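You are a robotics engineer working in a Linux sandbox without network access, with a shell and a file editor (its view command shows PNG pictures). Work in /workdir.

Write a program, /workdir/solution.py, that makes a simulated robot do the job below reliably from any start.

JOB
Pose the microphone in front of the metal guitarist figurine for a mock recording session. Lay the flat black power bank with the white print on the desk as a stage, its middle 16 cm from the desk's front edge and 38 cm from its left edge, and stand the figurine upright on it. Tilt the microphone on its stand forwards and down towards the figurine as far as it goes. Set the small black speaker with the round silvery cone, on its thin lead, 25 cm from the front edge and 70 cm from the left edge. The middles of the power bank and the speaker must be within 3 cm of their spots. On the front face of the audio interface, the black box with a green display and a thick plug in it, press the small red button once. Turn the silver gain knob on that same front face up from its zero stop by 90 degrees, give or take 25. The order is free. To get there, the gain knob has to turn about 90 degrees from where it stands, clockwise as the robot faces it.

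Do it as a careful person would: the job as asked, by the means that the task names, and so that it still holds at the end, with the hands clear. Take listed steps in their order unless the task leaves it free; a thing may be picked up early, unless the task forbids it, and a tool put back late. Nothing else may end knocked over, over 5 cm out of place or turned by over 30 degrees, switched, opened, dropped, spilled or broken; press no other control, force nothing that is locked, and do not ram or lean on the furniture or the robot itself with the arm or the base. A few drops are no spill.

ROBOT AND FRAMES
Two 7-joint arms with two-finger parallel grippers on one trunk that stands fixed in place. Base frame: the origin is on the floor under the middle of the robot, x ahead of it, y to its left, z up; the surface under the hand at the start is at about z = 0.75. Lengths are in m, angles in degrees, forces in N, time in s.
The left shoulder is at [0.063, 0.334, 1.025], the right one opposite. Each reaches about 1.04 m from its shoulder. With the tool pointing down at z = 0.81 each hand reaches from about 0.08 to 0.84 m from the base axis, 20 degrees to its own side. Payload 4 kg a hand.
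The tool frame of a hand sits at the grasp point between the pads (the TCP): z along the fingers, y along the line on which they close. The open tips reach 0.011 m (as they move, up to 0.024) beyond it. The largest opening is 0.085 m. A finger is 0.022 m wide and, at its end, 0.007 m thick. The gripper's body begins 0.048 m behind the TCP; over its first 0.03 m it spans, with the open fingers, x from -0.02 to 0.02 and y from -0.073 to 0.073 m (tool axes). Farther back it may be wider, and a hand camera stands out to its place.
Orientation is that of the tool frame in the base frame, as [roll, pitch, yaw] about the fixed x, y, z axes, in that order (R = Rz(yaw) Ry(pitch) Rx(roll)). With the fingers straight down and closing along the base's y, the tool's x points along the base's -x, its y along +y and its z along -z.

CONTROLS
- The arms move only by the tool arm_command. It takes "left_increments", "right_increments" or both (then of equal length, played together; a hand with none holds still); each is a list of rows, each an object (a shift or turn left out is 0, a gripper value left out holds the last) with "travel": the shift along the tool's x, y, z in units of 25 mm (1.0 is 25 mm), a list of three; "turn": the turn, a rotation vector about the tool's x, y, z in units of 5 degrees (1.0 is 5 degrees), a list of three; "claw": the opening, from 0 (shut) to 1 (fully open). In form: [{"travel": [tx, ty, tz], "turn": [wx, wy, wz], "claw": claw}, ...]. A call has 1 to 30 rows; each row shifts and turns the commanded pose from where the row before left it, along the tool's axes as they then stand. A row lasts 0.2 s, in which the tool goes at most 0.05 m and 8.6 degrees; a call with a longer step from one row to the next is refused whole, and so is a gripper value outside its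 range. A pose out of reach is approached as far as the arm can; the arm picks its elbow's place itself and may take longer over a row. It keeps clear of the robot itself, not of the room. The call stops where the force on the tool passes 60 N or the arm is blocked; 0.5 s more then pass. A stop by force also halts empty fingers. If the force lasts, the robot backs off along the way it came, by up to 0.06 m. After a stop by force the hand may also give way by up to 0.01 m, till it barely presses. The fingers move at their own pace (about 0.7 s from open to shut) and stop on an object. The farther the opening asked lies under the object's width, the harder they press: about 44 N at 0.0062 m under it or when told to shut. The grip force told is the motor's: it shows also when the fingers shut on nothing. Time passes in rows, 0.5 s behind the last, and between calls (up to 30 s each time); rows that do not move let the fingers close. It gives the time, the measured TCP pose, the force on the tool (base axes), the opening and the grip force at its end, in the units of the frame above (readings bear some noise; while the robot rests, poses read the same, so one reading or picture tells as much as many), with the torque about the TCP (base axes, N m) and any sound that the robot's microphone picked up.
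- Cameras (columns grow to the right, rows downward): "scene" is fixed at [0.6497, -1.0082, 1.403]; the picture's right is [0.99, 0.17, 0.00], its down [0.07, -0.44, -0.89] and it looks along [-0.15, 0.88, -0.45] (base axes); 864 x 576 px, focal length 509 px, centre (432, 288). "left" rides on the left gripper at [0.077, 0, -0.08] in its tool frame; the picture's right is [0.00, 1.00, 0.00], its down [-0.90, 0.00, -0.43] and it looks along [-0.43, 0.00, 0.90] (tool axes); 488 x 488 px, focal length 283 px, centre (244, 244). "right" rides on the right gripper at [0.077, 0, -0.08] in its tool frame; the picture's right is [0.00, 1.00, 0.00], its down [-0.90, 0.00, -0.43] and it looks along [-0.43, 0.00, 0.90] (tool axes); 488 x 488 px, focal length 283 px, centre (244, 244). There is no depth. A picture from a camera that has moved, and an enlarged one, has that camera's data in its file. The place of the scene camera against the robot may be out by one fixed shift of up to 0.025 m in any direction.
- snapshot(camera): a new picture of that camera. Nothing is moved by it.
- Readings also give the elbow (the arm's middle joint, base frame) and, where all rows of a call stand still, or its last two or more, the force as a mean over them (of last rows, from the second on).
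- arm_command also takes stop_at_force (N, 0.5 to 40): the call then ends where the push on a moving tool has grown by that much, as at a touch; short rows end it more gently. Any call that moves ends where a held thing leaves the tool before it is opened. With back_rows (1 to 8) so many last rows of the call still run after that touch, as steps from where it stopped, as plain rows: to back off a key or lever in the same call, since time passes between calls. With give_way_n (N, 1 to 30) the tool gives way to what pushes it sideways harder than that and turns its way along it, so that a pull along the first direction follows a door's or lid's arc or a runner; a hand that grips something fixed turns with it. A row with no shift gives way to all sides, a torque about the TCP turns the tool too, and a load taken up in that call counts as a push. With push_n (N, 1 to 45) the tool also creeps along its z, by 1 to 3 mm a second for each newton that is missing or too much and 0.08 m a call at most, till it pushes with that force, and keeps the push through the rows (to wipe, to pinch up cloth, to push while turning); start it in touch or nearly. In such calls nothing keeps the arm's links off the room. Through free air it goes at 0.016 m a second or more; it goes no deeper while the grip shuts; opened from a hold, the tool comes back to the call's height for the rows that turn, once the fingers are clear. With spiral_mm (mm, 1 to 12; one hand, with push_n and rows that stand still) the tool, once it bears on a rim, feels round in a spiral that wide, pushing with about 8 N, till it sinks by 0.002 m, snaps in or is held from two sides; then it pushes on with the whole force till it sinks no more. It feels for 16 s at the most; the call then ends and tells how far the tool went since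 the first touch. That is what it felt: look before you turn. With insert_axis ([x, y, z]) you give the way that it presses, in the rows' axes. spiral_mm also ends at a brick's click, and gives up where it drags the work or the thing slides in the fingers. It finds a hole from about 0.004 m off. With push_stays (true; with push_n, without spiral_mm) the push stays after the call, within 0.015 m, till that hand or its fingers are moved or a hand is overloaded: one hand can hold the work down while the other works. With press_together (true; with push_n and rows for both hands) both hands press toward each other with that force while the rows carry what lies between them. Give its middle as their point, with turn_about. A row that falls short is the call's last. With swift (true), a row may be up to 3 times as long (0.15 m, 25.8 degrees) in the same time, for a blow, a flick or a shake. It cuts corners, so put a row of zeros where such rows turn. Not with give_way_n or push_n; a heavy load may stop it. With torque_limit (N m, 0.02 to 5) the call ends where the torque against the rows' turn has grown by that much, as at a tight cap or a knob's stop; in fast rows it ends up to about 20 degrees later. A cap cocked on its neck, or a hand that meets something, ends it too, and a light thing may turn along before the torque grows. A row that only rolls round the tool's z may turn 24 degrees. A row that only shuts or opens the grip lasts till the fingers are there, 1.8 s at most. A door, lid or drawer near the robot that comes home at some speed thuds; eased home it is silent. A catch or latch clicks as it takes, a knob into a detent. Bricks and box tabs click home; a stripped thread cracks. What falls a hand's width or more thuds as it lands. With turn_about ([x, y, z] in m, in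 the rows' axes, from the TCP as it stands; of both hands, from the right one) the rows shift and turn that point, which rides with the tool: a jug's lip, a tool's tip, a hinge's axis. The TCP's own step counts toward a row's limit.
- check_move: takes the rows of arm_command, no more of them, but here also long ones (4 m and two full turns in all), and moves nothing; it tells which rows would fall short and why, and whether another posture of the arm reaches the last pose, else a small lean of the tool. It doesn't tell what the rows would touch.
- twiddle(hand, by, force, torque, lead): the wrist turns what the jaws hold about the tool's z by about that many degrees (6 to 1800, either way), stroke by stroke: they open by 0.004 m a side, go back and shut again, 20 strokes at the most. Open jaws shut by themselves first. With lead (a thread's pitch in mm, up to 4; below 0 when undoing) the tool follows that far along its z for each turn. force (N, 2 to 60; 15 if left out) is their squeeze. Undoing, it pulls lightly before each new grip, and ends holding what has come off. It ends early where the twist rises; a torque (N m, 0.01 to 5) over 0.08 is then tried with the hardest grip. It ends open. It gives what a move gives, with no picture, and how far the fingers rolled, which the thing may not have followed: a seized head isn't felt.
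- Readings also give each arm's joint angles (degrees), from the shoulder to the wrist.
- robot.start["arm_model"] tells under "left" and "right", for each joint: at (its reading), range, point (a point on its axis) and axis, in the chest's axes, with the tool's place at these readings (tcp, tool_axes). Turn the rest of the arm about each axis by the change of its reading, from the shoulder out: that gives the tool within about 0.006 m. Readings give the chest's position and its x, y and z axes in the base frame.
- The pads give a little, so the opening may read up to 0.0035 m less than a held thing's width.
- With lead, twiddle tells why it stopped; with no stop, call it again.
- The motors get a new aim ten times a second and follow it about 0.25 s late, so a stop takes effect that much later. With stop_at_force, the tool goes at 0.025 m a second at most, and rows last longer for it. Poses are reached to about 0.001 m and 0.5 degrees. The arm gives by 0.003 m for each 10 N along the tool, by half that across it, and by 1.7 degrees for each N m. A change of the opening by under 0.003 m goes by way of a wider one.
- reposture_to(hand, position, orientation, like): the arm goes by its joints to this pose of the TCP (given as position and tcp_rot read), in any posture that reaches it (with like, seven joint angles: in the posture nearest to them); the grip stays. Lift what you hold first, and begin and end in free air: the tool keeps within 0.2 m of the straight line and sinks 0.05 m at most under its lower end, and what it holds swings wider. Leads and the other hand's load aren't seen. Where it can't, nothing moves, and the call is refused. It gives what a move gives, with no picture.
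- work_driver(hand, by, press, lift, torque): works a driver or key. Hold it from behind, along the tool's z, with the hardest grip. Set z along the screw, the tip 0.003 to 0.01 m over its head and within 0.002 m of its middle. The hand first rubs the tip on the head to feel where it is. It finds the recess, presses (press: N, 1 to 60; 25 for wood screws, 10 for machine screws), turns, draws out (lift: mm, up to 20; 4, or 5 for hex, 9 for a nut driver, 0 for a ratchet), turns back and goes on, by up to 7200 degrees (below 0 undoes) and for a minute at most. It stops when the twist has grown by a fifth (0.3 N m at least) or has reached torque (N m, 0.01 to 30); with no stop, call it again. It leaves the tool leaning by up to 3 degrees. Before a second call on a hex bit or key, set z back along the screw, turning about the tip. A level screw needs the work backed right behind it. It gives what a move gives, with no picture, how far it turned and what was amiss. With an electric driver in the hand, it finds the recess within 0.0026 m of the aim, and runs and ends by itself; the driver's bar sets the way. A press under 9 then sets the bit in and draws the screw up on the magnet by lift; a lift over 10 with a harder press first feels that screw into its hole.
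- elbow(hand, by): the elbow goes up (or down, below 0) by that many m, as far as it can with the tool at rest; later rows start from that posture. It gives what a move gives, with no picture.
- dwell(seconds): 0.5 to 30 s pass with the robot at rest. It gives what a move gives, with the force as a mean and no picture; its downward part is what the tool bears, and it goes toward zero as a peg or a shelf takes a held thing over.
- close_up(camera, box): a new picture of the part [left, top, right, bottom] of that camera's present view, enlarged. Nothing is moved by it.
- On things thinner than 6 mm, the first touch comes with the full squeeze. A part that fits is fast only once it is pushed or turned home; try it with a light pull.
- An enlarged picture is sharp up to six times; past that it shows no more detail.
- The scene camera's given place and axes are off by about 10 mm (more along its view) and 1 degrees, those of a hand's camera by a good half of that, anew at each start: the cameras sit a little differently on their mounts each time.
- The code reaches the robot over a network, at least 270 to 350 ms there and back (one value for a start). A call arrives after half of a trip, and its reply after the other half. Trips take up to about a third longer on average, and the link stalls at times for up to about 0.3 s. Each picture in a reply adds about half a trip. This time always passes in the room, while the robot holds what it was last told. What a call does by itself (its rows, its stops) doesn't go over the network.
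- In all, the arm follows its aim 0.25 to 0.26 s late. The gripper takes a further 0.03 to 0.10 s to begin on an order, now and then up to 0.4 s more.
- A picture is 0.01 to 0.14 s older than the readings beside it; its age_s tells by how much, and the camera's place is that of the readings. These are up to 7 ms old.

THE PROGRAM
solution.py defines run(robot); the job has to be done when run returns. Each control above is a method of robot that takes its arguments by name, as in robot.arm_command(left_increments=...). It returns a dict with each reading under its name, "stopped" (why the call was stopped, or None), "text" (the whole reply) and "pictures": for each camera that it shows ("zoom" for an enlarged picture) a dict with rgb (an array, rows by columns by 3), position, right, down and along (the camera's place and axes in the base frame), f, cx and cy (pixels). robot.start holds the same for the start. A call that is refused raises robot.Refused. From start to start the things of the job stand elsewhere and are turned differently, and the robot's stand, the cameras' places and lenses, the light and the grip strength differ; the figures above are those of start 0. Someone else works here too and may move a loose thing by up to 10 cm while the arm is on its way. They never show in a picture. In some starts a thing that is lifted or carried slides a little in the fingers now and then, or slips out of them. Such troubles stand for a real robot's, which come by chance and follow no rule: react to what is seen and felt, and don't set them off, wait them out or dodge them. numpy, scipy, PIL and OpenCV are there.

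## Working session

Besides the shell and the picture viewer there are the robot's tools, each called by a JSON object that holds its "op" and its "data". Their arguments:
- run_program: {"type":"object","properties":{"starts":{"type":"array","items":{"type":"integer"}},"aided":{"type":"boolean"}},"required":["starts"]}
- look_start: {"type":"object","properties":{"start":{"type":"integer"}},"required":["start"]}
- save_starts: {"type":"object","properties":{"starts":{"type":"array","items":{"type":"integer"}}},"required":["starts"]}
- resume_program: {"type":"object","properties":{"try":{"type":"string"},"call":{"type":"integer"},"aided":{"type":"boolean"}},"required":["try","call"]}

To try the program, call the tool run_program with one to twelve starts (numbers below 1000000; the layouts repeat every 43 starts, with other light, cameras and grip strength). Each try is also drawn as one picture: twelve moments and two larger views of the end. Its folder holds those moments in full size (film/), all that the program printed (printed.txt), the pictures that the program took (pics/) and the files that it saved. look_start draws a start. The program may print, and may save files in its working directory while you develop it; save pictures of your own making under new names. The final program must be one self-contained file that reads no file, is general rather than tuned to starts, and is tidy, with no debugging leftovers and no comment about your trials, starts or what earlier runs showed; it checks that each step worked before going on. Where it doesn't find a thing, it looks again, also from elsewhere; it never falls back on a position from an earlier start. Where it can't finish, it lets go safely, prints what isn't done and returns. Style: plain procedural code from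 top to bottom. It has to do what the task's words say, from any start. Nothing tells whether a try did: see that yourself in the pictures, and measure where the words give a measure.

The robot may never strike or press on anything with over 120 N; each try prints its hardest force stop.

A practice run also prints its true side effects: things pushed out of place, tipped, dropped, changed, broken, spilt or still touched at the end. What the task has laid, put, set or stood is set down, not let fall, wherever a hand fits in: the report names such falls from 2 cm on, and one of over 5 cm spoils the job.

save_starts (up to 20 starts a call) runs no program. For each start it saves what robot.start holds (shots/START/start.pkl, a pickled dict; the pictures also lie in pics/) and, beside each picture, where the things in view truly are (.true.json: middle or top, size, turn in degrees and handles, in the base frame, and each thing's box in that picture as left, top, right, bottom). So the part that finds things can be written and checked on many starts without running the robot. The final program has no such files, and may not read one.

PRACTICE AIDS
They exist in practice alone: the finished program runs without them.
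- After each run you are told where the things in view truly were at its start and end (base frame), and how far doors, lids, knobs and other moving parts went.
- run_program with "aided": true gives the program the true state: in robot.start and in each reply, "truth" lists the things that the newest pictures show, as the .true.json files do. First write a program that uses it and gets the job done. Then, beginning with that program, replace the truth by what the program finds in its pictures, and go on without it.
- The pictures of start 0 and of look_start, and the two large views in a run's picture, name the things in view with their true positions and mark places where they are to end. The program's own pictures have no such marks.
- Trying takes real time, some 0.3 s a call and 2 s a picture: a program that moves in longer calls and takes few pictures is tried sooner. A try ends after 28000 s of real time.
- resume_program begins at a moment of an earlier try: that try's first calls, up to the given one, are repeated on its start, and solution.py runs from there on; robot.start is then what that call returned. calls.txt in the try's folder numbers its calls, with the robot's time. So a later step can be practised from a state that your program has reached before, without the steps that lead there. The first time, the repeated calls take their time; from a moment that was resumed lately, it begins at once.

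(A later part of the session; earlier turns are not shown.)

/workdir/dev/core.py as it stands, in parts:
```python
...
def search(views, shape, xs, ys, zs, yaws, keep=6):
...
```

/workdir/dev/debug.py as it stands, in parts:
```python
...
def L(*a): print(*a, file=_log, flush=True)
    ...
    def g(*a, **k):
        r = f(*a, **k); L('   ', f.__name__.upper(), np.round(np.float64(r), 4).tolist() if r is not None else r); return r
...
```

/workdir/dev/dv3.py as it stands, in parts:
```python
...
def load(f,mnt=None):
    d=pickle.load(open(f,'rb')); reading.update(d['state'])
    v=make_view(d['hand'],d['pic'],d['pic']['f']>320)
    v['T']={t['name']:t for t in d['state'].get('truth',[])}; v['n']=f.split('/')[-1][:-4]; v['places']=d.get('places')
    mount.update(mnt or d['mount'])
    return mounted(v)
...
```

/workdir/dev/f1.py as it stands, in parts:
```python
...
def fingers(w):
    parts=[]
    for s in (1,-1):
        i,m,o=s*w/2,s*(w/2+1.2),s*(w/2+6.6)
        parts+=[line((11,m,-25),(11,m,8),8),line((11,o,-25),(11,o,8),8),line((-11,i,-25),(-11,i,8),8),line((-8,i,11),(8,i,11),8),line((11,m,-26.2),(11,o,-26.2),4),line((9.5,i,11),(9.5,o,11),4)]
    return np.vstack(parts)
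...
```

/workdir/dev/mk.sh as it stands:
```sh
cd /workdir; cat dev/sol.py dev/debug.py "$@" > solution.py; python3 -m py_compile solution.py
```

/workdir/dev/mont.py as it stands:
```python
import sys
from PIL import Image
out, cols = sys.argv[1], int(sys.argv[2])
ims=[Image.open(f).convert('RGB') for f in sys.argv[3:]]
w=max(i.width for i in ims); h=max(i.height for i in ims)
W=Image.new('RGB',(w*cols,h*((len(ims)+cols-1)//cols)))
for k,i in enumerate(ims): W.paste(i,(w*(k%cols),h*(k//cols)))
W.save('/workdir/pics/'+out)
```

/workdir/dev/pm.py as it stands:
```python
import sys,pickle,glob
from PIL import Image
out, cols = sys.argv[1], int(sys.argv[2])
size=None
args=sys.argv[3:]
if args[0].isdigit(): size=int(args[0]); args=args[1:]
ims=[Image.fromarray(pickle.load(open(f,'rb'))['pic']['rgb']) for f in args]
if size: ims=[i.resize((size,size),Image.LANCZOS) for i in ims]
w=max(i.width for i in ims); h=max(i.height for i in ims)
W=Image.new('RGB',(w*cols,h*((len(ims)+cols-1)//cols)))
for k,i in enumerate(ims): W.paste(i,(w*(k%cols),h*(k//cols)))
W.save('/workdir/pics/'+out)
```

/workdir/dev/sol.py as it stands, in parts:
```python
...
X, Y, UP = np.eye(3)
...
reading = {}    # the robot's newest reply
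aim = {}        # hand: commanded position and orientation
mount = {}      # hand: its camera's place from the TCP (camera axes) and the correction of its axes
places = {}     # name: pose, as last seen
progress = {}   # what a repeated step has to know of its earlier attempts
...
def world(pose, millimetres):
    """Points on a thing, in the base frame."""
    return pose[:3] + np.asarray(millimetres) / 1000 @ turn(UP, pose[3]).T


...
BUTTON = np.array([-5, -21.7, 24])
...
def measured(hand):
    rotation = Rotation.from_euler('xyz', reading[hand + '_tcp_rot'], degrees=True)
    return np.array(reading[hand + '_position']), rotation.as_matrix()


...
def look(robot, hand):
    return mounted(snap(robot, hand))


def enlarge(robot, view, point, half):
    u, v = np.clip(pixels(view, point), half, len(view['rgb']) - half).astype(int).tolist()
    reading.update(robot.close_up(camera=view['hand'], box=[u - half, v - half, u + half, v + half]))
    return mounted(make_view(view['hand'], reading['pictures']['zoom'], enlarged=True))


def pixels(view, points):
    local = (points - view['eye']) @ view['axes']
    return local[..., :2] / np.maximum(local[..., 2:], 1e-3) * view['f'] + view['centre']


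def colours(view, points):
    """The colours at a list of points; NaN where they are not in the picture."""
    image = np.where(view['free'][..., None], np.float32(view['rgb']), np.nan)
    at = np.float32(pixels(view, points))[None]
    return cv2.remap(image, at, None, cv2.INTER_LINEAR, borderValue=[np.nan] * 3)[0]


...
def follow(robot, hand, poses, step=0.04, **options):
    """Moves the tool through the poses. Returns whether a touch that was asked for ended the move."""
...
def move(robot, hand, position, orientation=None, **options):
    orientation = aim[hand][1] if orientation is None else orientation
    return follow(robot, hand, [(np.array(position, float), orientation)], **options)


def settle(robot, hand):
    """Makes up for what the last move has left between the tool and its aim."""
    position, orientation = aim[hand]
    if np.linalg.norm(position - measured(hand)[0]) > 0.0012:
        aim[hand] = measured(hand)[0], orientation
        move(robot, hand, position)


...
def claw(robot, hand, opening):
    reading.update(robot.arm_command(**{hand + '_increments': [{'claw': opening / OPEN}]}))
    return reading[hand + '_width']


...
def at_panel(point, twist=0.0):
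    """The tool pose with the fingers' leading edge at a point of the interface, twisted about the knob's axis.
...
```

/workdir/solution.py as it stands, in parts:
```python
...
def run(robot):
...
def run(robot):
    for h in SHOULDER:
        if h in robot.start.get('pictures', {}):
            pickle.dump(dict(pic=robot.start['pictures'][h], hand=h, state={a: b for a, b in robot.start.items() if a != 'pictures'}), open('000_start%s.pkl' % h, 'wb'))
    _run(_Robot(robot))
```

```bash
cd /workdir && for s in runs/016_*; do echo $s $(grep -c "press_button/tap_button" $s/log.txt) $(grep "tap_button" $s/log.txt | grep -o "\['.*") ; done
```

```text
runs/016_start0 23 ['heard: click'] ['heard: click'] ['heard: click'] ['heard: click']
runs/016_start1 7 ['heard: click']
runs/016_start10 5 ['heard: click']
runs/016_start11 6 ['heard: click']
runs/016_start12 3 ['heard: click']
runs/016_start2 9 ['heard: click'] ['heard: click']
runs/016_start3 7 ['heard: click']
runs/016_start4 5 ['heard: click']
runs/016_start6 3 ['heard: click']
runs/016_start7 6 ['heard: click']
runs/016_start8 13 ['heard: click'] ['heard: click']
runs/016_start9 6 ['heard: click']
```

```bash
cd /workdir && python3 - <<'E'
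import glob,pickle,subprocess
F=[]
for s in (0,2,8):
    fs=sorted(glob.glob(f'runs/016_start{s}/*.pkl'))
    first=min(i for i,f in enumerate(fs) if 'press_button' in f)
    F+=[f for f in fs[first:] if 'enlarge' in f and pickle.load(open(f,'rb'))['pic']['f']>1000]
print(F)
subprocess.run(['python3','dev/pm.py','a.png','8','240']+F)
E
ls runs/01[0-3]_start5 | head -40; cat runs/013_start5/printed.txt | head -30; tail -60 runs/013_start5/solution.py
```

```text
['runs/016_start0/177_look_at_panel-enlarge.pkl', 'runs/016_start0/189_look_at_panel-enlarge.pkl', 'runs/016_start0/199_look_at_panel-enlarge.pkl', 'runs/016_start0/211_look_at_panel-enlarge.pkl', 'runs/016_start0/221_look_at_panel-enlarge.pkl', 'runs/016_start0/232_look_at_panel-enlarge.pkl', 'runs/016_start0/242_look_at_panel-enlarge.pkl', 'runs/016_start0/255_look_at_panel-enlarge.pkl', 'runs/016_start2/207_look_at_panel-enlarge.pkl', 'runs/016_start2/217_look_at_panel-enlarge.pkl', 'runs/016_start2/227_look_at_panel-enlarge.pkl', 'runs/016_start2/238_look_at_panel-enlarge.pkl', 'runs/016_start8/203_look_at_panel-enlarge.pkl', 'runs/016_start8/215_look_at_panel-enlarge.pkl', 'runs/016_start8/225_look_at_panel-enlarge.pkl', 'runs/016_start8/240_look_at_panel-enlarge.pkl']
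runs/010_start5:
calls.txt
film
film.png
log.txt
printed.txt
solution.py

runs/011_start5:
calls.txt
film
film.png
log.txt
pics
printed.txt
solution.py

runs/012_start5:
calls.txt
film
film.png
log.txt
pics
printed.txt
solution.py

runs/013_start5:
calls.txt
film
film.png
log.txt
pics
printed.txt
solution.py
    g.__name__ = f.__name__
    return g
for _f in ('pointer_angle', 'button_glow', 'button_is_lit', 'head_tilt', 'desk_corner', 'parking_place'):
    if _f in globals(): globals()[_f] = _traced(globals()[_f])
class _Robot:
    def __init__(s, r): s.r = r; s.start = r.start; s.Refused = r.Refused; s.last = ''
    def __getattr__(s, name):
        def call(**k):
            r = getattr(s.r, name)(**k); _n[0] += 1
            h = k.get('camera') or k.get('hand') or ('left' if 'left_increments' in k else 'right')
            if name in ('snapshot', 'close_up'):
                fn = '%03d_%s.pkl' % (_n[0], _who().replace('/', '-'))
                pickle.dump(dict(pic=r['pictures']['zoom' if name == 'close_up' else h], hand=h, state={a: b for a, b in r.items() if a != 'pictures'}, places=dict(places), mount=dict(mount)), open(fn, 'wb'))
                L(_n[0], 'PIC', fn)
            else:
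                b = _brief(r)
                L(_n[0], f"{r['clock']:.0f}", _who(), h[0], r[h + '_position'], 'F', r[h + '_contact_force'], 'w', r[h + '_width'], 'q', np.round(r[h + '_joint angles']).astype(int).tolist(), 'e', np.round(r[h + '_elbow'], 2).tolist(), b if b != s.last else '', r['stopped'] or '', [l for l in r['text'].split('\n') if not l.startswith(('left', 'right', 'chest', 'clock', 'stopped'))] or '')
                s.last = b
            return {a: b for a, b in r.items() if a != 'truth'}
        return call
def run(robot):
    for h in SHOULDER:
        if h in robot.start.get('pictures', {}):
            pickle.dump(dict(pic=robot.start['pictures'][h], hand=h, state={a: b for a, b in robot.start.items() if a != 'pictures'}), open('000_start%s.pkl' % h, 'wb'))
    _run(_Robot(robot))

def run(robot):
    reading.update(robot.start); aim['right'] = measured('right')
    a = turn(UP, 9.1)
    move(robot, 'right', aim['right'][0] - 0.035 * a[:, 0] + 0.01 * UP, step=0.01); reading.update(robot.snapshot(camera='right'))
    def T(n): return [t for t in reading['truth'] if t['name'].startswith(n)][0]
    def edge():
        p, R = measured('right'); return (((p + R @ FINGER_EDGE) - world(places['interface'], BUTTON)) @ a * 1000).round(1)
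    def P(d, y=0, z=0, yaw=0, lean=47):
        pose = places['interface']; R = tool(pose[3] + yaw, lean)
        return world(pose, BUTTON + (d, y, z)) - R @ FINGER_EDGE, R
    def reset(**g):
        ax = T('gain')['axis']; places['interface'] = np.r_[T('gain')['pivot'][:2], 0.75, np.degrees(np.arctan2(ax[1], ax[0]))]
        move(robot, 'right', *P(-6, **g)); settle(robot, 'right')
    def clicks(): return reading['text'].count('click')
    def ph(): return abs(round(T('phantom')['now'] * 1000, 1))
    def s(): return f"{ph()}{'*' * clicks()}"
    for g in (dict(), dict(y=-3.5), dict(z=-2), dict(z=2), dict(y=-6, yaw=-6)):
        for rep in range(2):
            reset(**g); out = []
            for d in np.arange(-2, 5, 0.8):
                move(robot, 'right', *P(d, **g)); out.append(s())
                if ph() > 2.1: break
            out.append('still'); follow(robot, 'right', [P(d, **g)] * 30); out.append(s()); out.append('wiggle')
            for k in range(3):
                follow(robot, 'right', [P(d, **dict(g, y=g.get('y', 0) + 0.8 * np.sin(t), z=g.get('z', 0) + 0.8 * np.sin(2 * t))) for t in np.linspace(0, 4 * np.pi, 30)]); out.append(s())
            e = edge()
            move(robot, 'right', *P(-15, **g), step=0.01)
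            L(g, *out, '| out', clicks(), e, T('gain')['pivot'])
    for depth in (2.0, 3.5):
        out = []
        for rep in range(8):
            reset()
            follow(robot, 'right', [P(depth), P(depth), P(-10)], step=0.005); out.append(clicks())
        L('poke', depth, *out, T('gain')['pivot'])
```

View /workdir/pics/a.png

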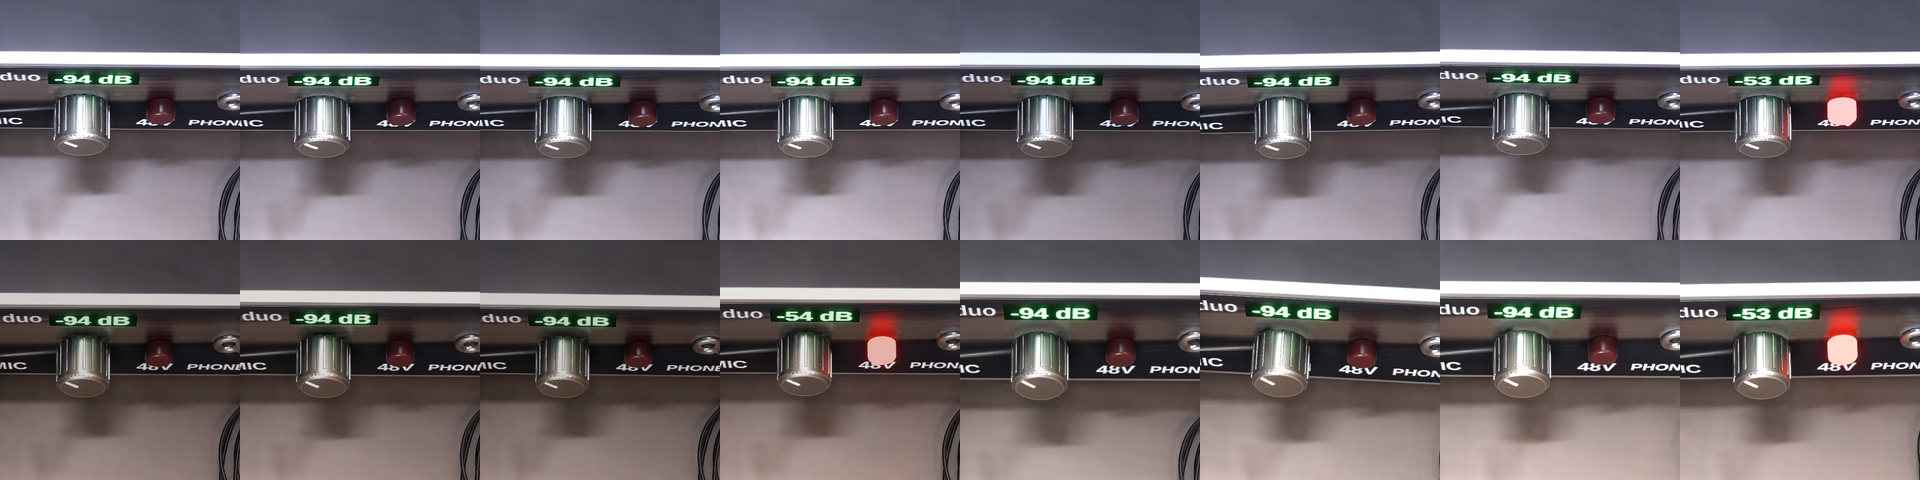

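```bash
cd /workdir && grep -v "^[0-9]* [0-9]* \|PIC" runs/01[0-3]_start5/log.txt | cut -c1-220 | head -70; sed -n 176,186p runs/016_start0/calls.txt | cut -c1-150
```

```text
runs/011_start5/log.txt:-2.0 [-2.6 -0.3 -0.3] F [-0.3 -0.6  0.2] ph -0.0 [0.897, -0.102, 0.774] clicks 0 
runs/011_start5/log.txt:-1.6 [-2.5 -0.5 -0.2] F [ 0.  -0.6  1.3] ph -0.0 [0.897, -0.102, 0.774] clicks 0 
runs/011_start5/log.txt:-1.2 [-0.9 -0.4 -0.1] F [-0.6 -0.2  1.1] ph 0.0001 [0.897, -0.102, 0.774] clicks 0 
runs/011_start5/log.txt:-0.8 [-0.5 -0.3 -0.1] F [-1.6 -0.7 -0.7] ph 0.0006 [0.897, -0.102, 0.774] clicks 0 
runs/011_start5/log.txt:-0.4 [-0.2  0.2  0.7] F [-1.7 -0.6  0.1] ph 0.0009 [0.897, -0.102, 0.774] clicks 0 
runs/011_start5/log.txt:-0.0 [-0.2  0.2  0.8] F [-3.  -0.2  0.4] ph 0.001 [0.897, -0.102, 0.774] clicks 0 
runs/011_start5/log.txt:0.4 [0.7 0.3 1. ] F [-2.3 -1.8  0. ] ph 0.0014 [0.897, -0.102, 0.774] clicks 0 
runs/011_start5/log.txt:0.8 [0.6 0.3 1. ] F [-1.5 -1.2  0.9] ph 0.0013 [0.897, -0.102, 0.774] clicks 0 
runs/011_start5/log.txt:1.2 [0.9 0.4 1.1] F [-2.6 -1.1  0.5] ph 0.0017 [0.897, -0.102, 0.774] clicks 0 
runs/011_start5/log.txt:1.6 [1.3 0.  1. ] F [-2.1 -0.6  0.2] ph 0.002 [0.897, -0.102, 0.774] clicks 1 
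runs/011_start5/log.txt:2.0 [ 1.5 -0.   1. ] F [-3.1 -0.6  0.2] ph 0.0023 [0.897, -0.102, 0.774] clicks 0 
runs/011_start5/log.txt:2.4 [2.4 0.  1. ] F [-3.9 -0.4  0.8] ph 0.003 [0.898, -0.102, 0.774] clicks 0 
runs/011_start5/log.txt:2.8 [2.4 0.  1. ] F [-3.9 -1.3  0. ] ph 0.0029 [0.898, -0.102, 0.774] clicks 0 
runs/011_start5/log.txt:3.2 [2.5 0.  0.9] F [-3.8 -0.8  1.1] ph 0.003 [0.898, -0.102, 0.774] clicks 0 
runs/011_start5/log.txt:3.6 [2.5 0.  0.9] F [-2.8 -0.4  0.9] ph 0.003 [0.898, -0.102, 0.774] clicks 0 
runs/011_start5/log.txt:4.0 [3.5 0.  0.9] F [-6.1 -0.1  2.7] ph 0.003 [0.898, -0.102, 0.774] clicks 0 
runs/011_start5/log.txt:3.6 [3.5 0.1 0.9] F [-6.  -0.8  1.5] ph 0.003 [0.898, -0.102, 0.774] clicks 0 
runs/011_start5/log.txt:3.2 [3.4 0.1 0.9] F [-3.1 -0.9  1.7] ph 0.003 [0.898, -0.102, 0.774] clicks 0 
runs/011_start5/log.txt:2.8 [ 2.7 -0.   0.9] F [-3.3  0.5  1.7] ph 0.0024 [0.898, -0.102, 0.774] clicks 0 
runs/011_start5/log.txt:2.4 [ 2.7 -0.   0.9] F [-2.6 -0.3  1.4] ph 0.0024 [0.898, -0.102, 0.774] clicks 0 
runs/011_start5/log.txt:2.0 [ 2.7 -0.   0.9] F [-3. -1.  1.] ph 0.0024 [0.898, -0.102, 0.774] clicks 0 
runs/011_start5/log.txt:1.6 [2.  0.1 0.7] F [-2.6 -1.1 -0.8] ph 0.0017 [0.898, -0.102, 0.774] clicks 0 
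runs/011_start5/log.txt:1.2 [2.  0.1 0.7] F [-3.  -1.2 -0.1] ph 0.0017 [0.898, -0.102, 0.774] clicks 0 
runs/011_start5/log.txt:0.8 [ 1.5 -0.1  0.9] F [-2.4 -0.9 -0.7] ph 0.0012 [0.898, -0.102, 0.774] clicks 0 
runs/011_start5/log.txt:0.4 [ 1.2 -0.1  0.9] F [-1.8  0.8  0.2] ph 0.0008 [0.898, -0.102, 0.774] clicks 0 
runs/011_start5/log.txt:0.0 [ 1.  -0.   0.8] F [-0.7  0.4  1.1] ph 0.0007 [0.898, -0.102, 0.774] clicks 0 
runs/011_start5/log.txt:-0.4 [ 0.3 -0.1  0. ] F [-0.2  0.6 -1.2] ph 0.0001 [0.898, -0.102, 0.774] clicks 0 
runs/011_start5/log.txt:-0.8 [-0.6 -0.5  0.3] F [-0.4  0.6  0.4] ph -0.0 [0.898, -0.102, 0.774] clicks 0 
runs/011_start5/log.txt:-1.2 [-0.7 -0.4  0.1] F [ 0.1  0.2 -0.1] ph -0.0 [0.898, -0.102, 0.774] clicks 0 
runs/011_start5/log.txt:-1.6 [-0.7 -0.4  0.1] F [-0.4  0.4  0.1] ph -0.0 [0.898, -0.102, 0.774] clicks 0 
runs/011_start5/log.txt:-2.0 [-1.6 -0.7 -0.1] F [ 0.3 -0.5  0.6] ph -0.0 [0.898, -0.102, 0.774] clicks 0 
runs/011_start5/log.txt:
runs/011_start5/log.txt:-2.0 [-1.8  0.6 -1. ] F [ 0.1  0.5 -0.2] ph -0.0 [0.898, -0.102, 0.774] clicks 0 
runs/011_start5/log.txt:-1.6 [-1.8  0.3  0.6] F [-0.1  0.1 -0.1] ph -0.0 [0.898, -0.102, 0.774] clicks 0 
runs/011_start5/log.txt:-1.2 [-0.6 -0.5  0.7] F [0.7 0.1 0.1] ph -0.0 [0.898, -0.102, 0.774] clicks 0 
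runs/011_start5/log.txt:-0.8 [-0.8 -0.4  0.4] F [ 0.3  0.4 -0.3] ph -0.0 [0.898, -0.102, 0.774] clicks 0 
runs/011_start5/log.txt:-0.4 [-0.8 -0.4  0.5] F [ 0.2  0.7 -0.2] ph -0.0 [0.898, -0.102, 0.774] clicks 0 
runs/011_start5/log.txt:-0.0 [ 0.4 -0.1  0.6] F [-0.9  0.2 -0.6] ph -0.0 [0.898, -0.102, 0.774] clicks 0 
runs/011_start5/log.txt:0.4 [ 0.4 -0.1  0.6] F [ 0.  -0.6 -0.4] ph -0.0 [0.898, -0.102, 0.774] clicks 0 
runs/011_start5/log.txt:0.8 [0.9 0.1 1.1] F [-1.2 -0.6  1.1] ph 0.0004 [0.898, -0.102, 0.774] clicks 0 
runs/011_start5/log.txt:1.2 [1.5 0.3 1.7] F [-2.3 -0.7  0.3] ph 0.0011 [0.898, -0.102, 0.774] clicks 0 
runs/011_start5/log.txt:1.6 [1.9 0.2 1.6] F [-2.4 -1.   0.8] ph 0.0016 [0.898, -0.102, 0.774] clicks 0 
runs/011_start5/log.txt:2.0 [2.3 0.5 1.4] F [-2.4 -0.8  0.6] ph 0.0019 [0.898, -0.102, 0.774] clicks 1 
runs/011_start5/log.txt:2.4 [2.1 0.7 1.1] F [-2.4 -1.   1.6] ph 0.0019 [0.898, -0.102, 0.774] clicks 0 
runs/011_start5/log.txt:2.8 [2.2 0.9 0.8] F [-2.9 -0.7  0.8] ph 0.002 [0.898, -0.102, 0.774] clicks 0 
runs/011_start5/log.txt:3.2 [2.4 0.8 0.8] F [-2.   0.2  1. ] ph 0.0022 [0.898, -0.102, 0.774] clicks 0 
runs/011_start5/log.txt:3.6 [3.5 0.9 0.8] F [-3.9 -0.7  1.9] ph 0.003 [0.898, -0.102, 0.774] clicks 0 
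runs/011_start5/log.txt:4.0 [3.4 0.8 0.8] F [-3.7  0.3  1.4] ph 0.0029 [0.899, -0.102, 0.774] clicks 0 
runs/011_start5/log.txt:3.6 [3.4 0.8 0.8] F [-2.6 -0.3  0.9] ph 0.0029 [0.899, -0.102, 0.774] clicks 0 
runs/011_start5/log.txt:3.2 [3.4 0.8 0.8] F [-3.5 -0.7  1.5] ph 0.0029 [0.899, -0.102, 0.774] clicks 0 
runs/011_start5/log.txt:2.8 [2.6 0.7 0.7] F [-3.1  0.1  0.6] ph 0.0021 [0.899, -0.102, 0.774] clicks 0 
runs/011_start5/log.txt:2.4 [2.6 0.8 0.7] F [-2.7  0.7  0.8] ph 0.0021 [0.899, -0.102, 0.774] clicks 0 
runs/011_start5/log.txt:2.0 [2.6 0.8 0.7] F [-3.4 -0.3  1.2] ph 0.0021 [0.899, -0.102, 0.774] clicks 0 
runs/011_start5/log.txt:1.6 [2.3 1.  0.7] F [-2.6  1.2  1.6] ph 0.0016 [0.899, -0.102, 0.774] clicks 0 
runs/011_start5/log.txt:1.2 [1.5 0.4 0.8] F [-2.6  0.5  0.4] ph 0.0012 [0.899, -0.102, 0.774] clicks 0 
runs/011_start5/log.txt:0.8 [ 1.3 -0.2  1.6] F [-2.3 -0.6 -0.4] ph 0.0009 [0.899, -0.102, 0.774] clicks 0 
runs/011_start5/log.txt:0.4 [1.3 0.4 2.3] F [-1.  -0.2  1.7] ph 0.0005 [0.899, -0.102, 0.774] clicks 0 
runs/011_start5/log.txt:0.0 [1.3 0.4 2.2] F [-0.8  0.3  1.7] ph 0.0005 [0.899, -0.102, 0.774] clicks 0 
runs/011_start5/log.txt:-0.4 [ 0.5 -0.5 -0.1] F [-1.   0.6 -0.5] ph 0.0 [0.899, -0.102, 0.774] clicks 0 
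runs/011_start5/log.txt:-0.8 [ 0.6 -0.4  0.3] F [-0.4 -0.4  0.6] ph 0.0001 [0.899, -0.102, 0.774] clicks 0 
runs/011_start5/log.txt:-1.2 [-0.4  0.4  1.1] F [ 0.  -0.6 -0.5] ph -0.0 [0.899, -0.102, 0.774] clicks 0 
runs/011_start5/log.txt:-1.6 [-0.5  0.2  0.6] F [ 0.2 -0.6 -0.7] ph -0.0 [0.899, -0.102, 0.774] clicks 0 
runs/011_start5/log.txt:-2.0 [-1.6 -0.1  0.4] F [ 0.3 -1.1 -1. ] ph -0.0 [0.899, -0.102, 0.774] clicks 0 
runs/011_start5/log.txt:
runs/012_start5/log.txt:hysteresis -0.0 0.8 1.2 1.8* 1.9 2.1 2.1 1.5 1.5 1.5 2.3 2.8 2.7 1.5 1.4 0.8 1.3 1.3 2.1* 2.1 1.6 1.1 0.7 0.7 1.4 1.5 1.5 2.0* 1.4 0.2 -0.0 0.5 1.0 1.2 1.7 1.1 0.5 -0.0 -0.0 0.4 1.1 2.5* -0.0
runs/012_start5/log.txt:steps 0.5 0.0 0.0 0.0 0.5 0.5 1.0 1.8* | out 0 [ 0.3 -0.4  0.1] [0.898, -0.102, 0.774]
runs/012_start5/log.txt:steps 0.5 0.0 0.0 0.6 0.9 1.3 1.3 1.7 1.6 1.9* | out 0 [ 0.2 -0.8  0. ] [0.898, -0.102, 0.774]
runs/012_start5/log.txt:steps 0.5 0.0 0.0 0.4 0.4 0.9 1.1 1.9* | out 0 [ 0.6 -0.2 -0. ] [0.898, -0.102, 0.774]
runs/012_start5/log.txt:steps 0.5 0.0 0.0 0.0 0.0 0.5 1.0 1.6 1.5 2.2* | out 0 [ 0.7 -0.4 -1.1] [0.898, -0.102, 0.774]
runs/012_start5/log.txt:steps 0.5 0.0 0.0 0.0 0.5 0.6 1.1 1.7 1.9* | out 0 [ 0.6 -0.9  0.4] [0.898, -0.102, 0.774]
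176 355.6 s close_up
177 356.3 s close_up
178 359.1 s arm_command
179 361.6 s arm_command
180 362.6 s arm_command
181 364.1 s arm_command
182 365.2 s arm_command
183 366.9 s arm_command
184 368.6 s arm_command
185 370.2 s arm_command
186 372.2 s arm_command
```

```bash
cd /workdir && cat > dev/x_btn.py <<'E'

def run(robot):
    reading.update(robot.start); aim['right'] = measured('right')
    mount['right'] = MNT
    def T(n): return [t for t in reading['truth'] if t['name'].startswith(n)][0]
    def P(d, y=0, z=0): return at_panel(BUTTON + (d, y, z))
    def reset():
        reading.update(robot.snapshot(camera='right'))
        ax = T('gain')['axis']; places['interface'] = np.r_[T('gain')['pivot'][:2], 0.75, np.degrees(np.arctan2(ax[1], ax[0]))]
        move(robot, 'right', *P(-5)); settle(robot, 'right')
    def clicks(): return reading['text'].count('click')
    def ph(): return abs(round(T('phantom')['now'] * 1000, 1))
    move(robot, 'right', aim['right'][0] - 0.03 * X + 0.01 * UP, step=0.01)
    reset()
    view = look(robot, 'right')
    u, v = pixels(view, world(places['interface'], BUTTON + (5, 0, 8))).astype(int).tolist()
    n = [0]
    def lit():
        r = robot.close_up(camera='right', box=[u - 60, v - 60, u + 60, v + 60]); im = r['pictures']['zoom']['rgb'].astype(int)
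        n[0] += 1
        if n[0] < 14: cv2.imwrite('b%02d.png' % n[0], im[..., ::-1].astype(np.uint8))
        return 'L' if ((im[..., 0] > 150) & (im[..., 0] > 2 * im[..., 1])).mean() > 0.004 else 'd'
    for rep in range(8):
        out = []
        for d in np.arange(-1.5, 5, 0.25):
            move(robot, 'right', *P(d)); c = clicks(); p = ph()
            out.append(f"{p}{'*' * c}{lit() if p > 1.5 or c else ''}")
            if p > 2.5: break
        move(robot, 'right', *P(-25, 0, 10), step=0.01)
        L(*out, '| out', clicks(), lit(), T('gain')['pivot'])
        reset()
E
python3 - <<'E' > dev/x_mnt.py
import pickle
m=pickle.load(open('/workdir/runs/016_start0/177_look_at_panel-enlarge.pkl','rb'))['mount']['right']
print(f"MNT = np.array({m[0].tolist()}), np.array({m[1].tolist()})")
E
sh dev/mk.sh dev/x_mnt.py dev/x_btn.py
```

```text
(no output)
```

{"op": "resume_program", "data": {"try": "016_start0", "call": 182, "aided": true}}

```text
start 0: the program ran to its end; ended at 611 s after 270 calls; force stops 0; side effects: none; picture: runs/017_start0/film.png
truly, at the start (base frame, m): power bank middle [0.405, -0.089, 0.76], turned -90.0 degrees; desk front strip top [0.405, -0.35, 0.75], turned -90.0 degrees; guitarist figurine middle [0.363, -0.19, 0.839], turned 5.0 degrees; microphone middle [0.806, 0.145, 1.135], turned to -20.0 degrees (shut -25.0, open 25.0); gain knob middle [0.891, -0.153, 0.774], turned to 0.0 degrees (shut 0.0, open 270.0); small speaker middle [0.639, -0.478, 0.758], turned -139.0 degrees
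truly, at the end (base frame, m): power bank middle [0.421, 0.135, 0.76], turned 180.0 degrees; desk front strip top [0.405, -0.35, 0.75], turned -90.0 degrees; guitarist figurine middle [0.425, 0.142, 0.859], turned 64.0 degrees; microphone middle [0.806, 0.145, 1.135], turned to -20.0 degrees (shut -25.0, open 25.0); phantom power button middle [0.904, -0.175, 0.774], slid to -0.0 (shut 0.0, open 0.003); gain knob middle [0.895, -0.155, 0.774], turned to 89.6 degrees (shut 0.0, open 270.0); small speaker middle [0.511, -0.185, 0.758], turned -139.0 degrees; coiled thin wire middle [0.881, -0.223, 0.752]; tangled thin wire middle [0.883, -0.237, 0.754]; microphone plug middle [0.871, -0.115, 0.774], turned -78.0 degrees; thin wire middle [0.865, -0.248, 0.752]; tangled thin wire middle [0.922, -0.235, 0.755]; barrel plug middle [0.797, -0.178, 0.754], turned -80.0 degrees; adapter cord middle [0.825, -0.247, 0.76]; audio interface middle [0.957, -0.139, 0.773], turned -78.0 degrees; volume knob middle [0.947, -0.12, 0.802], turned to 0.0 degrees (shut 0.0, open 270.0)
truly, parts that move: microphone turns from -25 (shut) to 25 (open) degrees: -20 at the start, -20 to -20 on the way, -20 at the end; gain knob turns from 0 (shut) to 270 (open) degrees: 0 at the start, 0 to 89.6 on the way, 89.6 at the end; head thumb screw turns from 0 (shut) to 180 (open) degrees: 0 at the start, 0 to 0 on the way, 0 at the end; microphone pole slides from 0 (shut) to 60 (open) mm: -0 at the start, -0 to -0 on the way, -0 at the end; mute button slides from 0 (shut) to 3 (open) mm: -0 at the start, -0 to -0 on the way, -0 at the end; left alt key slides from 0 (shut) to 4 (open) mm: -0 at the start, -0 to -0 on the way, -0 at the end; system key slides from 0 (shut) to 4 (open) mm: -0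 at the start, -0 to -0 on the way, -0 at the end; left control key slides from 0 (shut) to 4 (open) mm: -0 at the start, -0 to -0 on the way, -0 at the end
```

```bash
cd /workdir; grep "| out" runs/017_start0/log.txt | cut -c1-260; ls runs/017_start0/b*.png | head -14 | xargs python3 dev/mont.py a.png 7
```

```text
0.0 0.0 0.0 0.0 0.0 0.0 0.0 0.0 0.0 0.5 0.5 0.6 0.6 1.1 1.1 1.6d 1.5 1.9*d 1.9d 2.0d 2.2d 2.2d 2.2d 1.9d 1.9d 2.2d | out 0 L [0.898, -0.152, 0.774]
0.2 0.4 0.4 0.4 1.0 1.0 0.9 1.4 1.4 1.4 1.4 1.8*d 1.8d 1.8d 1.8d 2.1d 2.4d 2.4d 2.9d | out 0 d [0.898, -0.152, 0.774]
0.5 0.6 0.7 1.3 1.2 1.2 1.7d 1.6d 1.6d 2.0*d 2.2d 2.4d 2.4d 2.8d | out 0 L [0.899, -0.152, 0.774]
0.4 0.6 0.5 1.2 0.7 1.1 1.7d 1.7d 1.3 1.9d 1.8d 1.8d 1.8d 2.1d 2.2d 2.2d 2.5d 2.5d 2.5d 2.5d 2.5d 2.9d | out 0 d [0.9, -0.153, 0.774]
0.7 0.8 0.8 0.8 0.8 0.8 0.8 0.8 0.8 1.1 1.3 1.3 1.8*d 2.0d 2.0d 2.0d 2.2d 0.4*d 0.0 0.0 0.4 0.4 0.7 0.9 0.9 0.9 | out 0 L [0.902, -0.153, 0.774]
0.1 0.0 0.0 0.7 0.7 1.3 1.2 1.7d 1.6d 1.6d 1.6d 2.0*d 2.0d 2.0d 2.8d | out 0 d [0.902, -0.153, 0.774]
0.0 0.2 0.0 0.0 0.0 0.6 0.6 0.6 1.2 1.1 1.1 1.1 1.1 1.6d 1.9*d 1.9d 2.7d | out 0 d [0.902, -0.153, 0.774]
0.4 0.3 0.3 0.3 0.9 0.9 0.9 1.4 1.4 1.8*d 1.8d 1.8d 2.1d 2.0d 2.2d 2.2d 2.2d 2.2d 2.9d | out 0 d [0.902, -0.153, 0.774]
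```

View /workdir/pics/a.png

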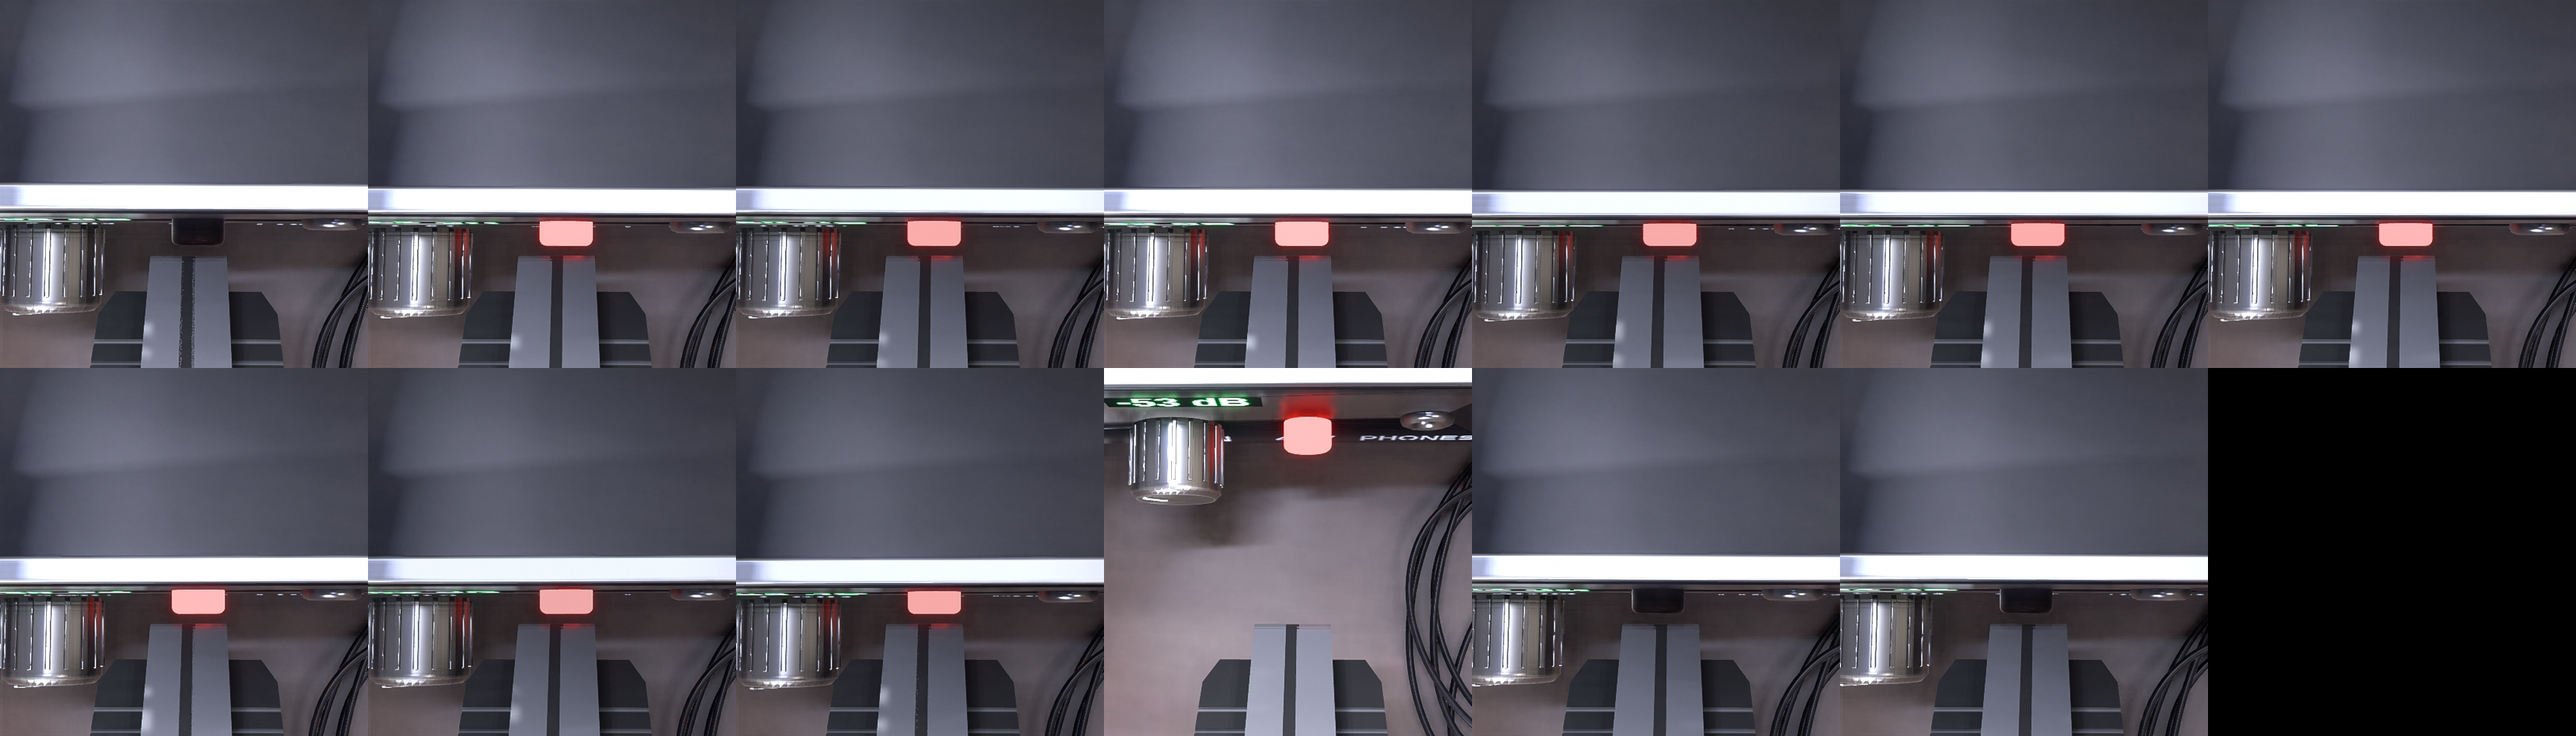

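```bash
cd /workdir && ls runs/017_start0/pics | grep -c png; python3 - <<'E'
import glob,cv2,numpy as np,re
F=sorted(glob.glob('/workdir/runs/017_start0/pics/*zoom*.png'))
print(len(F))
S=[]
for f in F:
    im=cv2.imread(f)[...,::-1].astype(int)
    S.append('L' if ((im[...,0]>200)&(im[...,0]>im[...,1]+25)).mean()>0.003 else 'd')
it=iter(S)
for l in open('/workdir/runs/017_start0/log.txt'):
    if '| out' in l: print(re.sub('[dL]',lambda m:next(it,'?'),l.strip()))
E
```

```text
87
77
0.0 0.0 0.0 0.0 0.0 0.0 0.0 0.0 0.0 0.5 0.5 0.6 0.6 1.1 1.1 1.6d 1.5 1.9*L 1.9L 2.0L 2.2L 2.2L 2.2L 1.9L 1.9L 2.2L | out 0 L [0.898, -0.152, 0.774]
0.2 0.4 0.4 0.4 1.0 1.0 0.9 1.4 1.4 1.4 1.4 1.8*d 1.8d 1.8d 1.8d 2.1d 2.4d 2.4d 2.9d | out 0 d [0.898, -0.152, 0.774]
0.5 0.6 0.7 1.3 1.2 1.2 1.7L 1.6L 1.6L 2.0*L 2.2L 2.4L 2.4L 2.8L | out 0 L [0.899, -0.152, 0.774]
0.4 0.6 0.5 1.2 0.7 1.1 1.7L 1.7L 1.3 1.9L 1.8L 1.8L 1.8L 2.1L 2.2L 2.2L 2.5L 2.5L 2.5L 2.5L 2.5L 2.9L | out 0 L [0.9, -0.153, 0.774]
0.7 0.8 0.8 0.8 0.8 0.8 0.8 0.8 0.8 1.1 1.3 1.3 1.8*d 2.0d 2.0d 2.0d 2.2d 0.4*d 0.0 0.0 0.4 0.4 0.7 0.9 0.9 0.9 | out 0 L [0.902, -0.153, 0.774]
0.1 0.0 0.0 0.7 0.7 1.3 1.2 1.7d 1.6d 1.6d 1.6d 2.0*d 2.0d 2.0d 2.8d | out 0 d [0.902, -0.153, 0.774]
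0.0 0.2 0.0 0.0 0.0 0.6 0.6 0.6 1.2 1.1 1.1 1.1 1.1 1.6L 1.9*L 1.9L 2.7L | out 0 L [0.902, -0.153, 0.774]
0.4 0.3 0.3 0.3 0.9 0.9 0.9 1.4 1.4 1.8*d 1.8d 1.8d 2.1d 2.0d 2.2d 2.2d 2.2d 2.2d 2.9d | out 0 d [0.902, -0.153, 0.774]
```

```bash
cd /workdir && cat > dev/ed.py <<'E'
class Ed:
    def __init__(s,f='/workdir/dev/sol.py'): s.f=f; s.s=open(f).read()
    def __call__(s,a,b):
        assert s.s.count(a)==1,(s.s.count(a),a)
        s.s=s.s.replace(a,b); open(s.f,'w').write(s.s)
    def fn(s,name,new):
        import re
        m=re.search(r'^def %s\(.*?(?=^\n\n|\Z)'%name,s.s,re.S|re.M); assert m,name
        s.s=s.s[:m.start()]+(new.strip('\n')+'\n' if new else '')+s.s[m.end()+(0 if new else 2):]; open(s.f,'w').write(s.s)
rep=Ed()
E
cd dev && python3 - <<'E'
from ed import rep
rep.fn('button_is_lit','''
def button_is_lit(view):
    cap = BUTTON + list(itertools.product(range(5), range(-2, 3), [0]))
    red, green, _ = colours(view, world(places['interface'], cap)).T
    return np.mean((red > 180) & (red > green + 15)) > 0.3
''')
rep.fn('tap_button','''
def tap_button(robot):
    """Goes a little deeper each time until the button answers: a shove would make the light box bounce on the fingers."""
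    claw(robot, 'right', 0)
    move(robot, 'right', *at_panel(BUTTON - 15 * X), step=0.015)
    settle(robot, 'right')
    move(robot, 'right', *at_panel(BUTTON - 6 * X), step=0.005)
    settle(robot, 'right')
    for depth in np.arange(0, 7, 0.5):
        follow(robot, 'right', [at_panel(BUTTON + x * X) for x in (depth - 2.5, depth, depth, -6)])
        if 'click' in reading['text'] or button_is_lit(look(robot, 'right')) != progress['lit']:
            break
''')
E
cd .. && cat > dev/x_btn.py <<'E'

def run(robot):
    reading.update(robot.start); aim['right'] = measured('right')
    mount['right'] = MNT
    def T(n): return [t for t in reading['truth'] if t['name'].startswith(n)][0]
    def P(d, y=0, z=0): return at_panel(BUTTON + (d, y, z))
    rng = np.random.default_rng(1)
    def reset():
        move(robot, 'right', *P(-15)) if 'interface' in places else None
        v = look(robot, 'right')
        ax = T('gain')['axis']; places['interface'] = np.r_[T('gain')['pivot'][:2] + rng.normal(size=2) * 0.0005, 0.75, np.degrees(np.arctan2(ax[1], ax[0]))]
        move(robot, 'right', *P(-6), step=0.005); settle(robot, 'right')
        return lit(v)
    def lit(view):
        cap = BUTTON + list(itertools.product(range(5), range(-2, 3), [0]))
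        red, green, _ = colours(view, world(places['interface'], cap)).T
        return np.mean((red > 180) & (red > green + 15))
    move(robot, 'right', aim['right'][0] - 0.03 * X + 0.01 * UP, step=0.01)
    for rep in range(60):
        l0 = reset(); out = ['%.1f' % l0, '|']
        for depth in np.arange(0, 7, 0.5):
            follow(robot, 'right', [P(x) for x in (depth - 2.5, depth, depth, -6)]); c = reading['text'].count('click')
            l = lit(look(robot, 'right')); out.append('%.1f' % l + '*' * c)
            if c or (l > 0.3) != (l0 > 0.3): break
        L('OK ' if (l > 0.3) != (l0 > 0.3) else 'BAD', *out, T('gain')['pivot'][:2])
E
sh dev/mk.sh dev/x_mnt.py dev/x_btn.py
```

```text
(no output)
```

{"op": "resume_program", "data": {"try": "016_start0", "call": 182, "aided": true}}

```text
start 0: the program ran to its end; ended at 912 s after 509 calls; force stops 0; side effects: none; picture: runs/018_start0/film.png
truly, at the start (base frame, m): power bank middle [0.405, -0.089, 0.76], turned -90.0 degrees; desk front strip top [0.405, -0.35, 0.75], turned -90.0 degrees; guitarist figurine middle [0.363, -0.19, 0.839], turned 5.0 degrees; microphone middle [0.806, 0.145, 1.135], turned to -20.0 degrees (shut -25.0, open 25.0); gain knob middle [0.891, -0.153, 0.774], turned to 0.0 degrees (shut 0.0, open 270.0); small speaker middle [0.639, -0.478, 0.758], turned -139.0 degrees
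truly, at the end (base frame, m): power bank middle [0.421, 0.135, 0.76], turned 180.0 degrees; desk front strip top [0.405, -0.35, 0.75], turned -90.0 degrees; guitarist figurine middle [0.425, 0.142, 0.859], turned 64.0 degrees; microphone middle [0.806, 0.145, 1.135], turned to -20.0 degrees (shut -25.0, open 25.0); phantom power button middle [0.899, -0.174, 0.774], slid to -0.0 (shut 0.0, open 0.003); gain knob middle [0.891, -0.153, 0.774], turned to 89.6 degrees (shut 0.0, open 270.0); small speaker middle [0.511, -0.185, 0.758], turned -139.0 degrees; coiled thin wire middle [0.881, -0.223, 0.752]; tangled thin wire middle [0.883, -0.237, 0.754]; microphone plug middle [0.868, -0.113, 0.774], turned -80.0 degrees; thin wire middle [0.865, -0.248, 0.752]; barrel plug middle [0.797, -0.178, 0.754], turned -80.0 degrees; tangled thin wire middle [0.922, -0.235, 0.755]; adapter cord middle [0.825, -0.247, 0.76]; audio interface middle [0.953, -0.14, 0.773], turned -80.0 degrees; volume knob middle [0.944, -0.12, 0.802], turned to 0.0 degrees (shut 0.0, open 270.0)
truly, parts that move: microphone turns from -25 (shut) to 25 (open) degrees: -20 at the start, -20 to -20 on the way, -20 at the end; gain knob turns from 0 (shut) to 270 (open) degrees: 0 at the start, 0 to 89.6 on the way, 89.6 at the end; phantom power button slides from 0 (shut) to 3 (open) mm: -0 at the start, -0 to -0 on the way, -0 at the end; volume knob turns from 0 (shut) to 270 (open) degrees: 0 at the start, 0 to 0 on the way, 0 at the end
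```

```bash
cd /workdir; cat runs/018_start0/log.txt | cut -c1-100
```

```text
OK  0.0 | 0.0 0.0 1.0 [0.897, -0.152]
OK  1.0 | 1.0 0.0 [0.897, -0.152]
BAD 0.0 | 0.0 0.0 0.0 0.0* [0.897, -0.152]
OK  1.0 | 0.8 0.6 0.8 0.0 [0.897, -0.152]
BAD 0.0 | 0.0 0.0 0.0 0.0 0.0* [0.897, -0.152]
OK  0.8 | 1.0 0.6 1.0 0.0* [0.897, -0.152]
BAD 0.0 | 0.0 0.0 0.0 0.0 0.0 0.0* [0.897, -0.152]
OK  0.0 | 0.0 0.8 [0.897, -0.152]
OK  1.0 | 1.0 0.2 [0.897, -0.152]
OK  0.0 | 0.8 [0.897, -0.152]
OK  0.8 | 1.0 0.0 [0.897, -0.152]
BAD 0.0 | 0.0 0.0 0.0* [0.897, -0.152]
OK  0.0 | 0.0 0.2 0.6 [0.897, -0.152]
OK  0.4 | 0.0 [0.897, -0.152]
OK  0.9 | 0.2 [0.897, -0.152]
OK  1.0 | 0.8 0.0* [0.897, -0.152]
BAD 0.0 | 0.0 0.0 0.0 0.0* [0.897, -0.152]
OK  0.9 | 0.2 [0.897, -0.152]
OK  0.0 | 0.8 [0.897, -0.152]
OK  0.9 | 0.8 0.0 [0.897, -0.152]
BAD 0.0 | 0.0 0.0 0.0 0.0 0.0* [0.897, -0.152]
OK  0.0 | 0.1 0.8 [0.897, -0.152]
OK  1.0 | 0.0 [0.897, -0.152]
OK  0.0 | 0.8 [0.897, -0.152]
OK  1.0 | 0.0 [0.897, -0.152]
BAD 0.0 | 0.0 0.0 0.0 0.0 0.0* [0.897, -0.152]
OK  0.8 | 1.0 0.0 [0.897, -0.152]
BAD 0.0 | 0.0 0.0* [0.897, -0.152]
OK  1.0 | 0.2 [0.897, -0.152]
OK  0.8 | 0.8 0.8 0.8 0.2 [0.897, -0.152]
OK  1.0 | 1.0 0.8 0.8 0.0* [0.897, -0.152]
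BAD 0.0 | 0.0 0.0 0.0 0.0 0.0 0.0* [0.897, -0.152]
BAD 0.0 | 0.0 0.0 0.0* [0.897, -0.152]
OK  0.0 | 1.0 [0.897, -0.152]
OK  0.2 | 0.0 0.6 [0.897, -0.152]
OK  1.0 | 1.0 0.0 [0.897, -0.152]
OK  0.0 | 0.0 0.0 0.0 0.8 [0.897, -0.152]
OK  0.5 | 0.8 1.0 0.0 [0.897, -0.152]
BAD 0.0 | 0.0 0.0 0.0 0.0 0.0* [0.897, -0.152]
OK  1.0 | 0.1 [0.897, -0.152]
OK  1.0 | 0.8 1.0 0.0* [0.897, -0.152]
BAD 0.0 | 0.0 0.0 0.0 0.0 0.0 0.0 0.0 0.0* [0.898, -0.152]
BAD 0.2 | 0.0* [0.898, -0.152]
BAD 0.0 | 0.0 0.0* [0.898, -0.152]
BAD 0.0 | 0.0 0.0* [0.898, -0.152]
OK  1.0 | 0.0 [0.898, -0.152]
BAD 0.0 | 0.0 0.0* [0.898, -0.152]
OK  0.4 | 1.0 0.0 [0.898, -0.152]
BAD 0.0 | 0.0 0.0 0.0 0.0* [0.898, -0.152]
OK  0.0 | 0.0 0.0 0.8 [0.898, -0.152]
OK  1.0 | 0.2 [0.898, -0.152]
OK  1.0 | 1.0 0.0 [0.898, -0.152]
BAD 0.0 | 0.0* [0.898, -0.152]
OK  1.0 | 1.0 0.8 0.0 [0.898, -0.152]
BAD 0.0 | 0.0* [0.898, -0.152]
BAD 1.0 | 1.0 1.0 1.0 0.8* [0.898, -0.152]
OK  0.0 | 1.0 [0.898, -0.152]
OK  0.0 | 1.0 [0.898, -0.152]
OK  0.0 | 1.0 [0.898, -0.152]
OK  1.0 | 1.0 0.0 [0.898, -0.152]
```

```bash
cd /workdir && ls runs/018_start0/pics | head -6; ls runs/018_start0/pics | grep -c png; python3 - <<'E'
import glob,cv2,numpy as np
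F=sorted(glob.glob('/workdir/runs/018_start0/pics/*right*.png'))
ims=[cv2.resize(cv2.imread(f)[230:330,194:294],None,fx=2,fy=2,interpolation=cv2.INTER_NEAREST) for f in F[:36]]
cv2.imwrite('pics/a.png',np.vstack([np.hstack(ims[i:i+9]) for i in range(0,36,9)]))
for f in F[:36]:
    im=cv2.imread(f)[200:330,224:264,::-1].astype(int); g=cv2.blur(im[...,0]*2.0-im[...,1],(5,5)); y,x=np.unravel_index(g.argmax(),g.shape); print(im[y,x],end=' ')
E
```

```text
219_right.json
219_right.png
223_right.json
223_right.png
225_right.json
225_right.png
213
[219 223 248] [255 255 255] [255 254 255] [240  87  93] [207  67  70] [251 226 225] [251 255 255] [255 255 255] [255 255 255] [255 255 255] [255 255 255] [255 255 255] [238  73  74] [185  99 102] [246  85  89] [205  72  74] [245 252 255] [255 254 255] [255 255 255] [255 255 255] [255 254 255] [255 255 255] [241 249 255] [172  57  58] [218  83  90] [255 236 235] [212  76  81] [254 254 253] [242 249 255] [255 255 255] [255 255 255] [241 249 255] [254 254 254] [254 255 255] [255 254 255] [255 255 255] 
```

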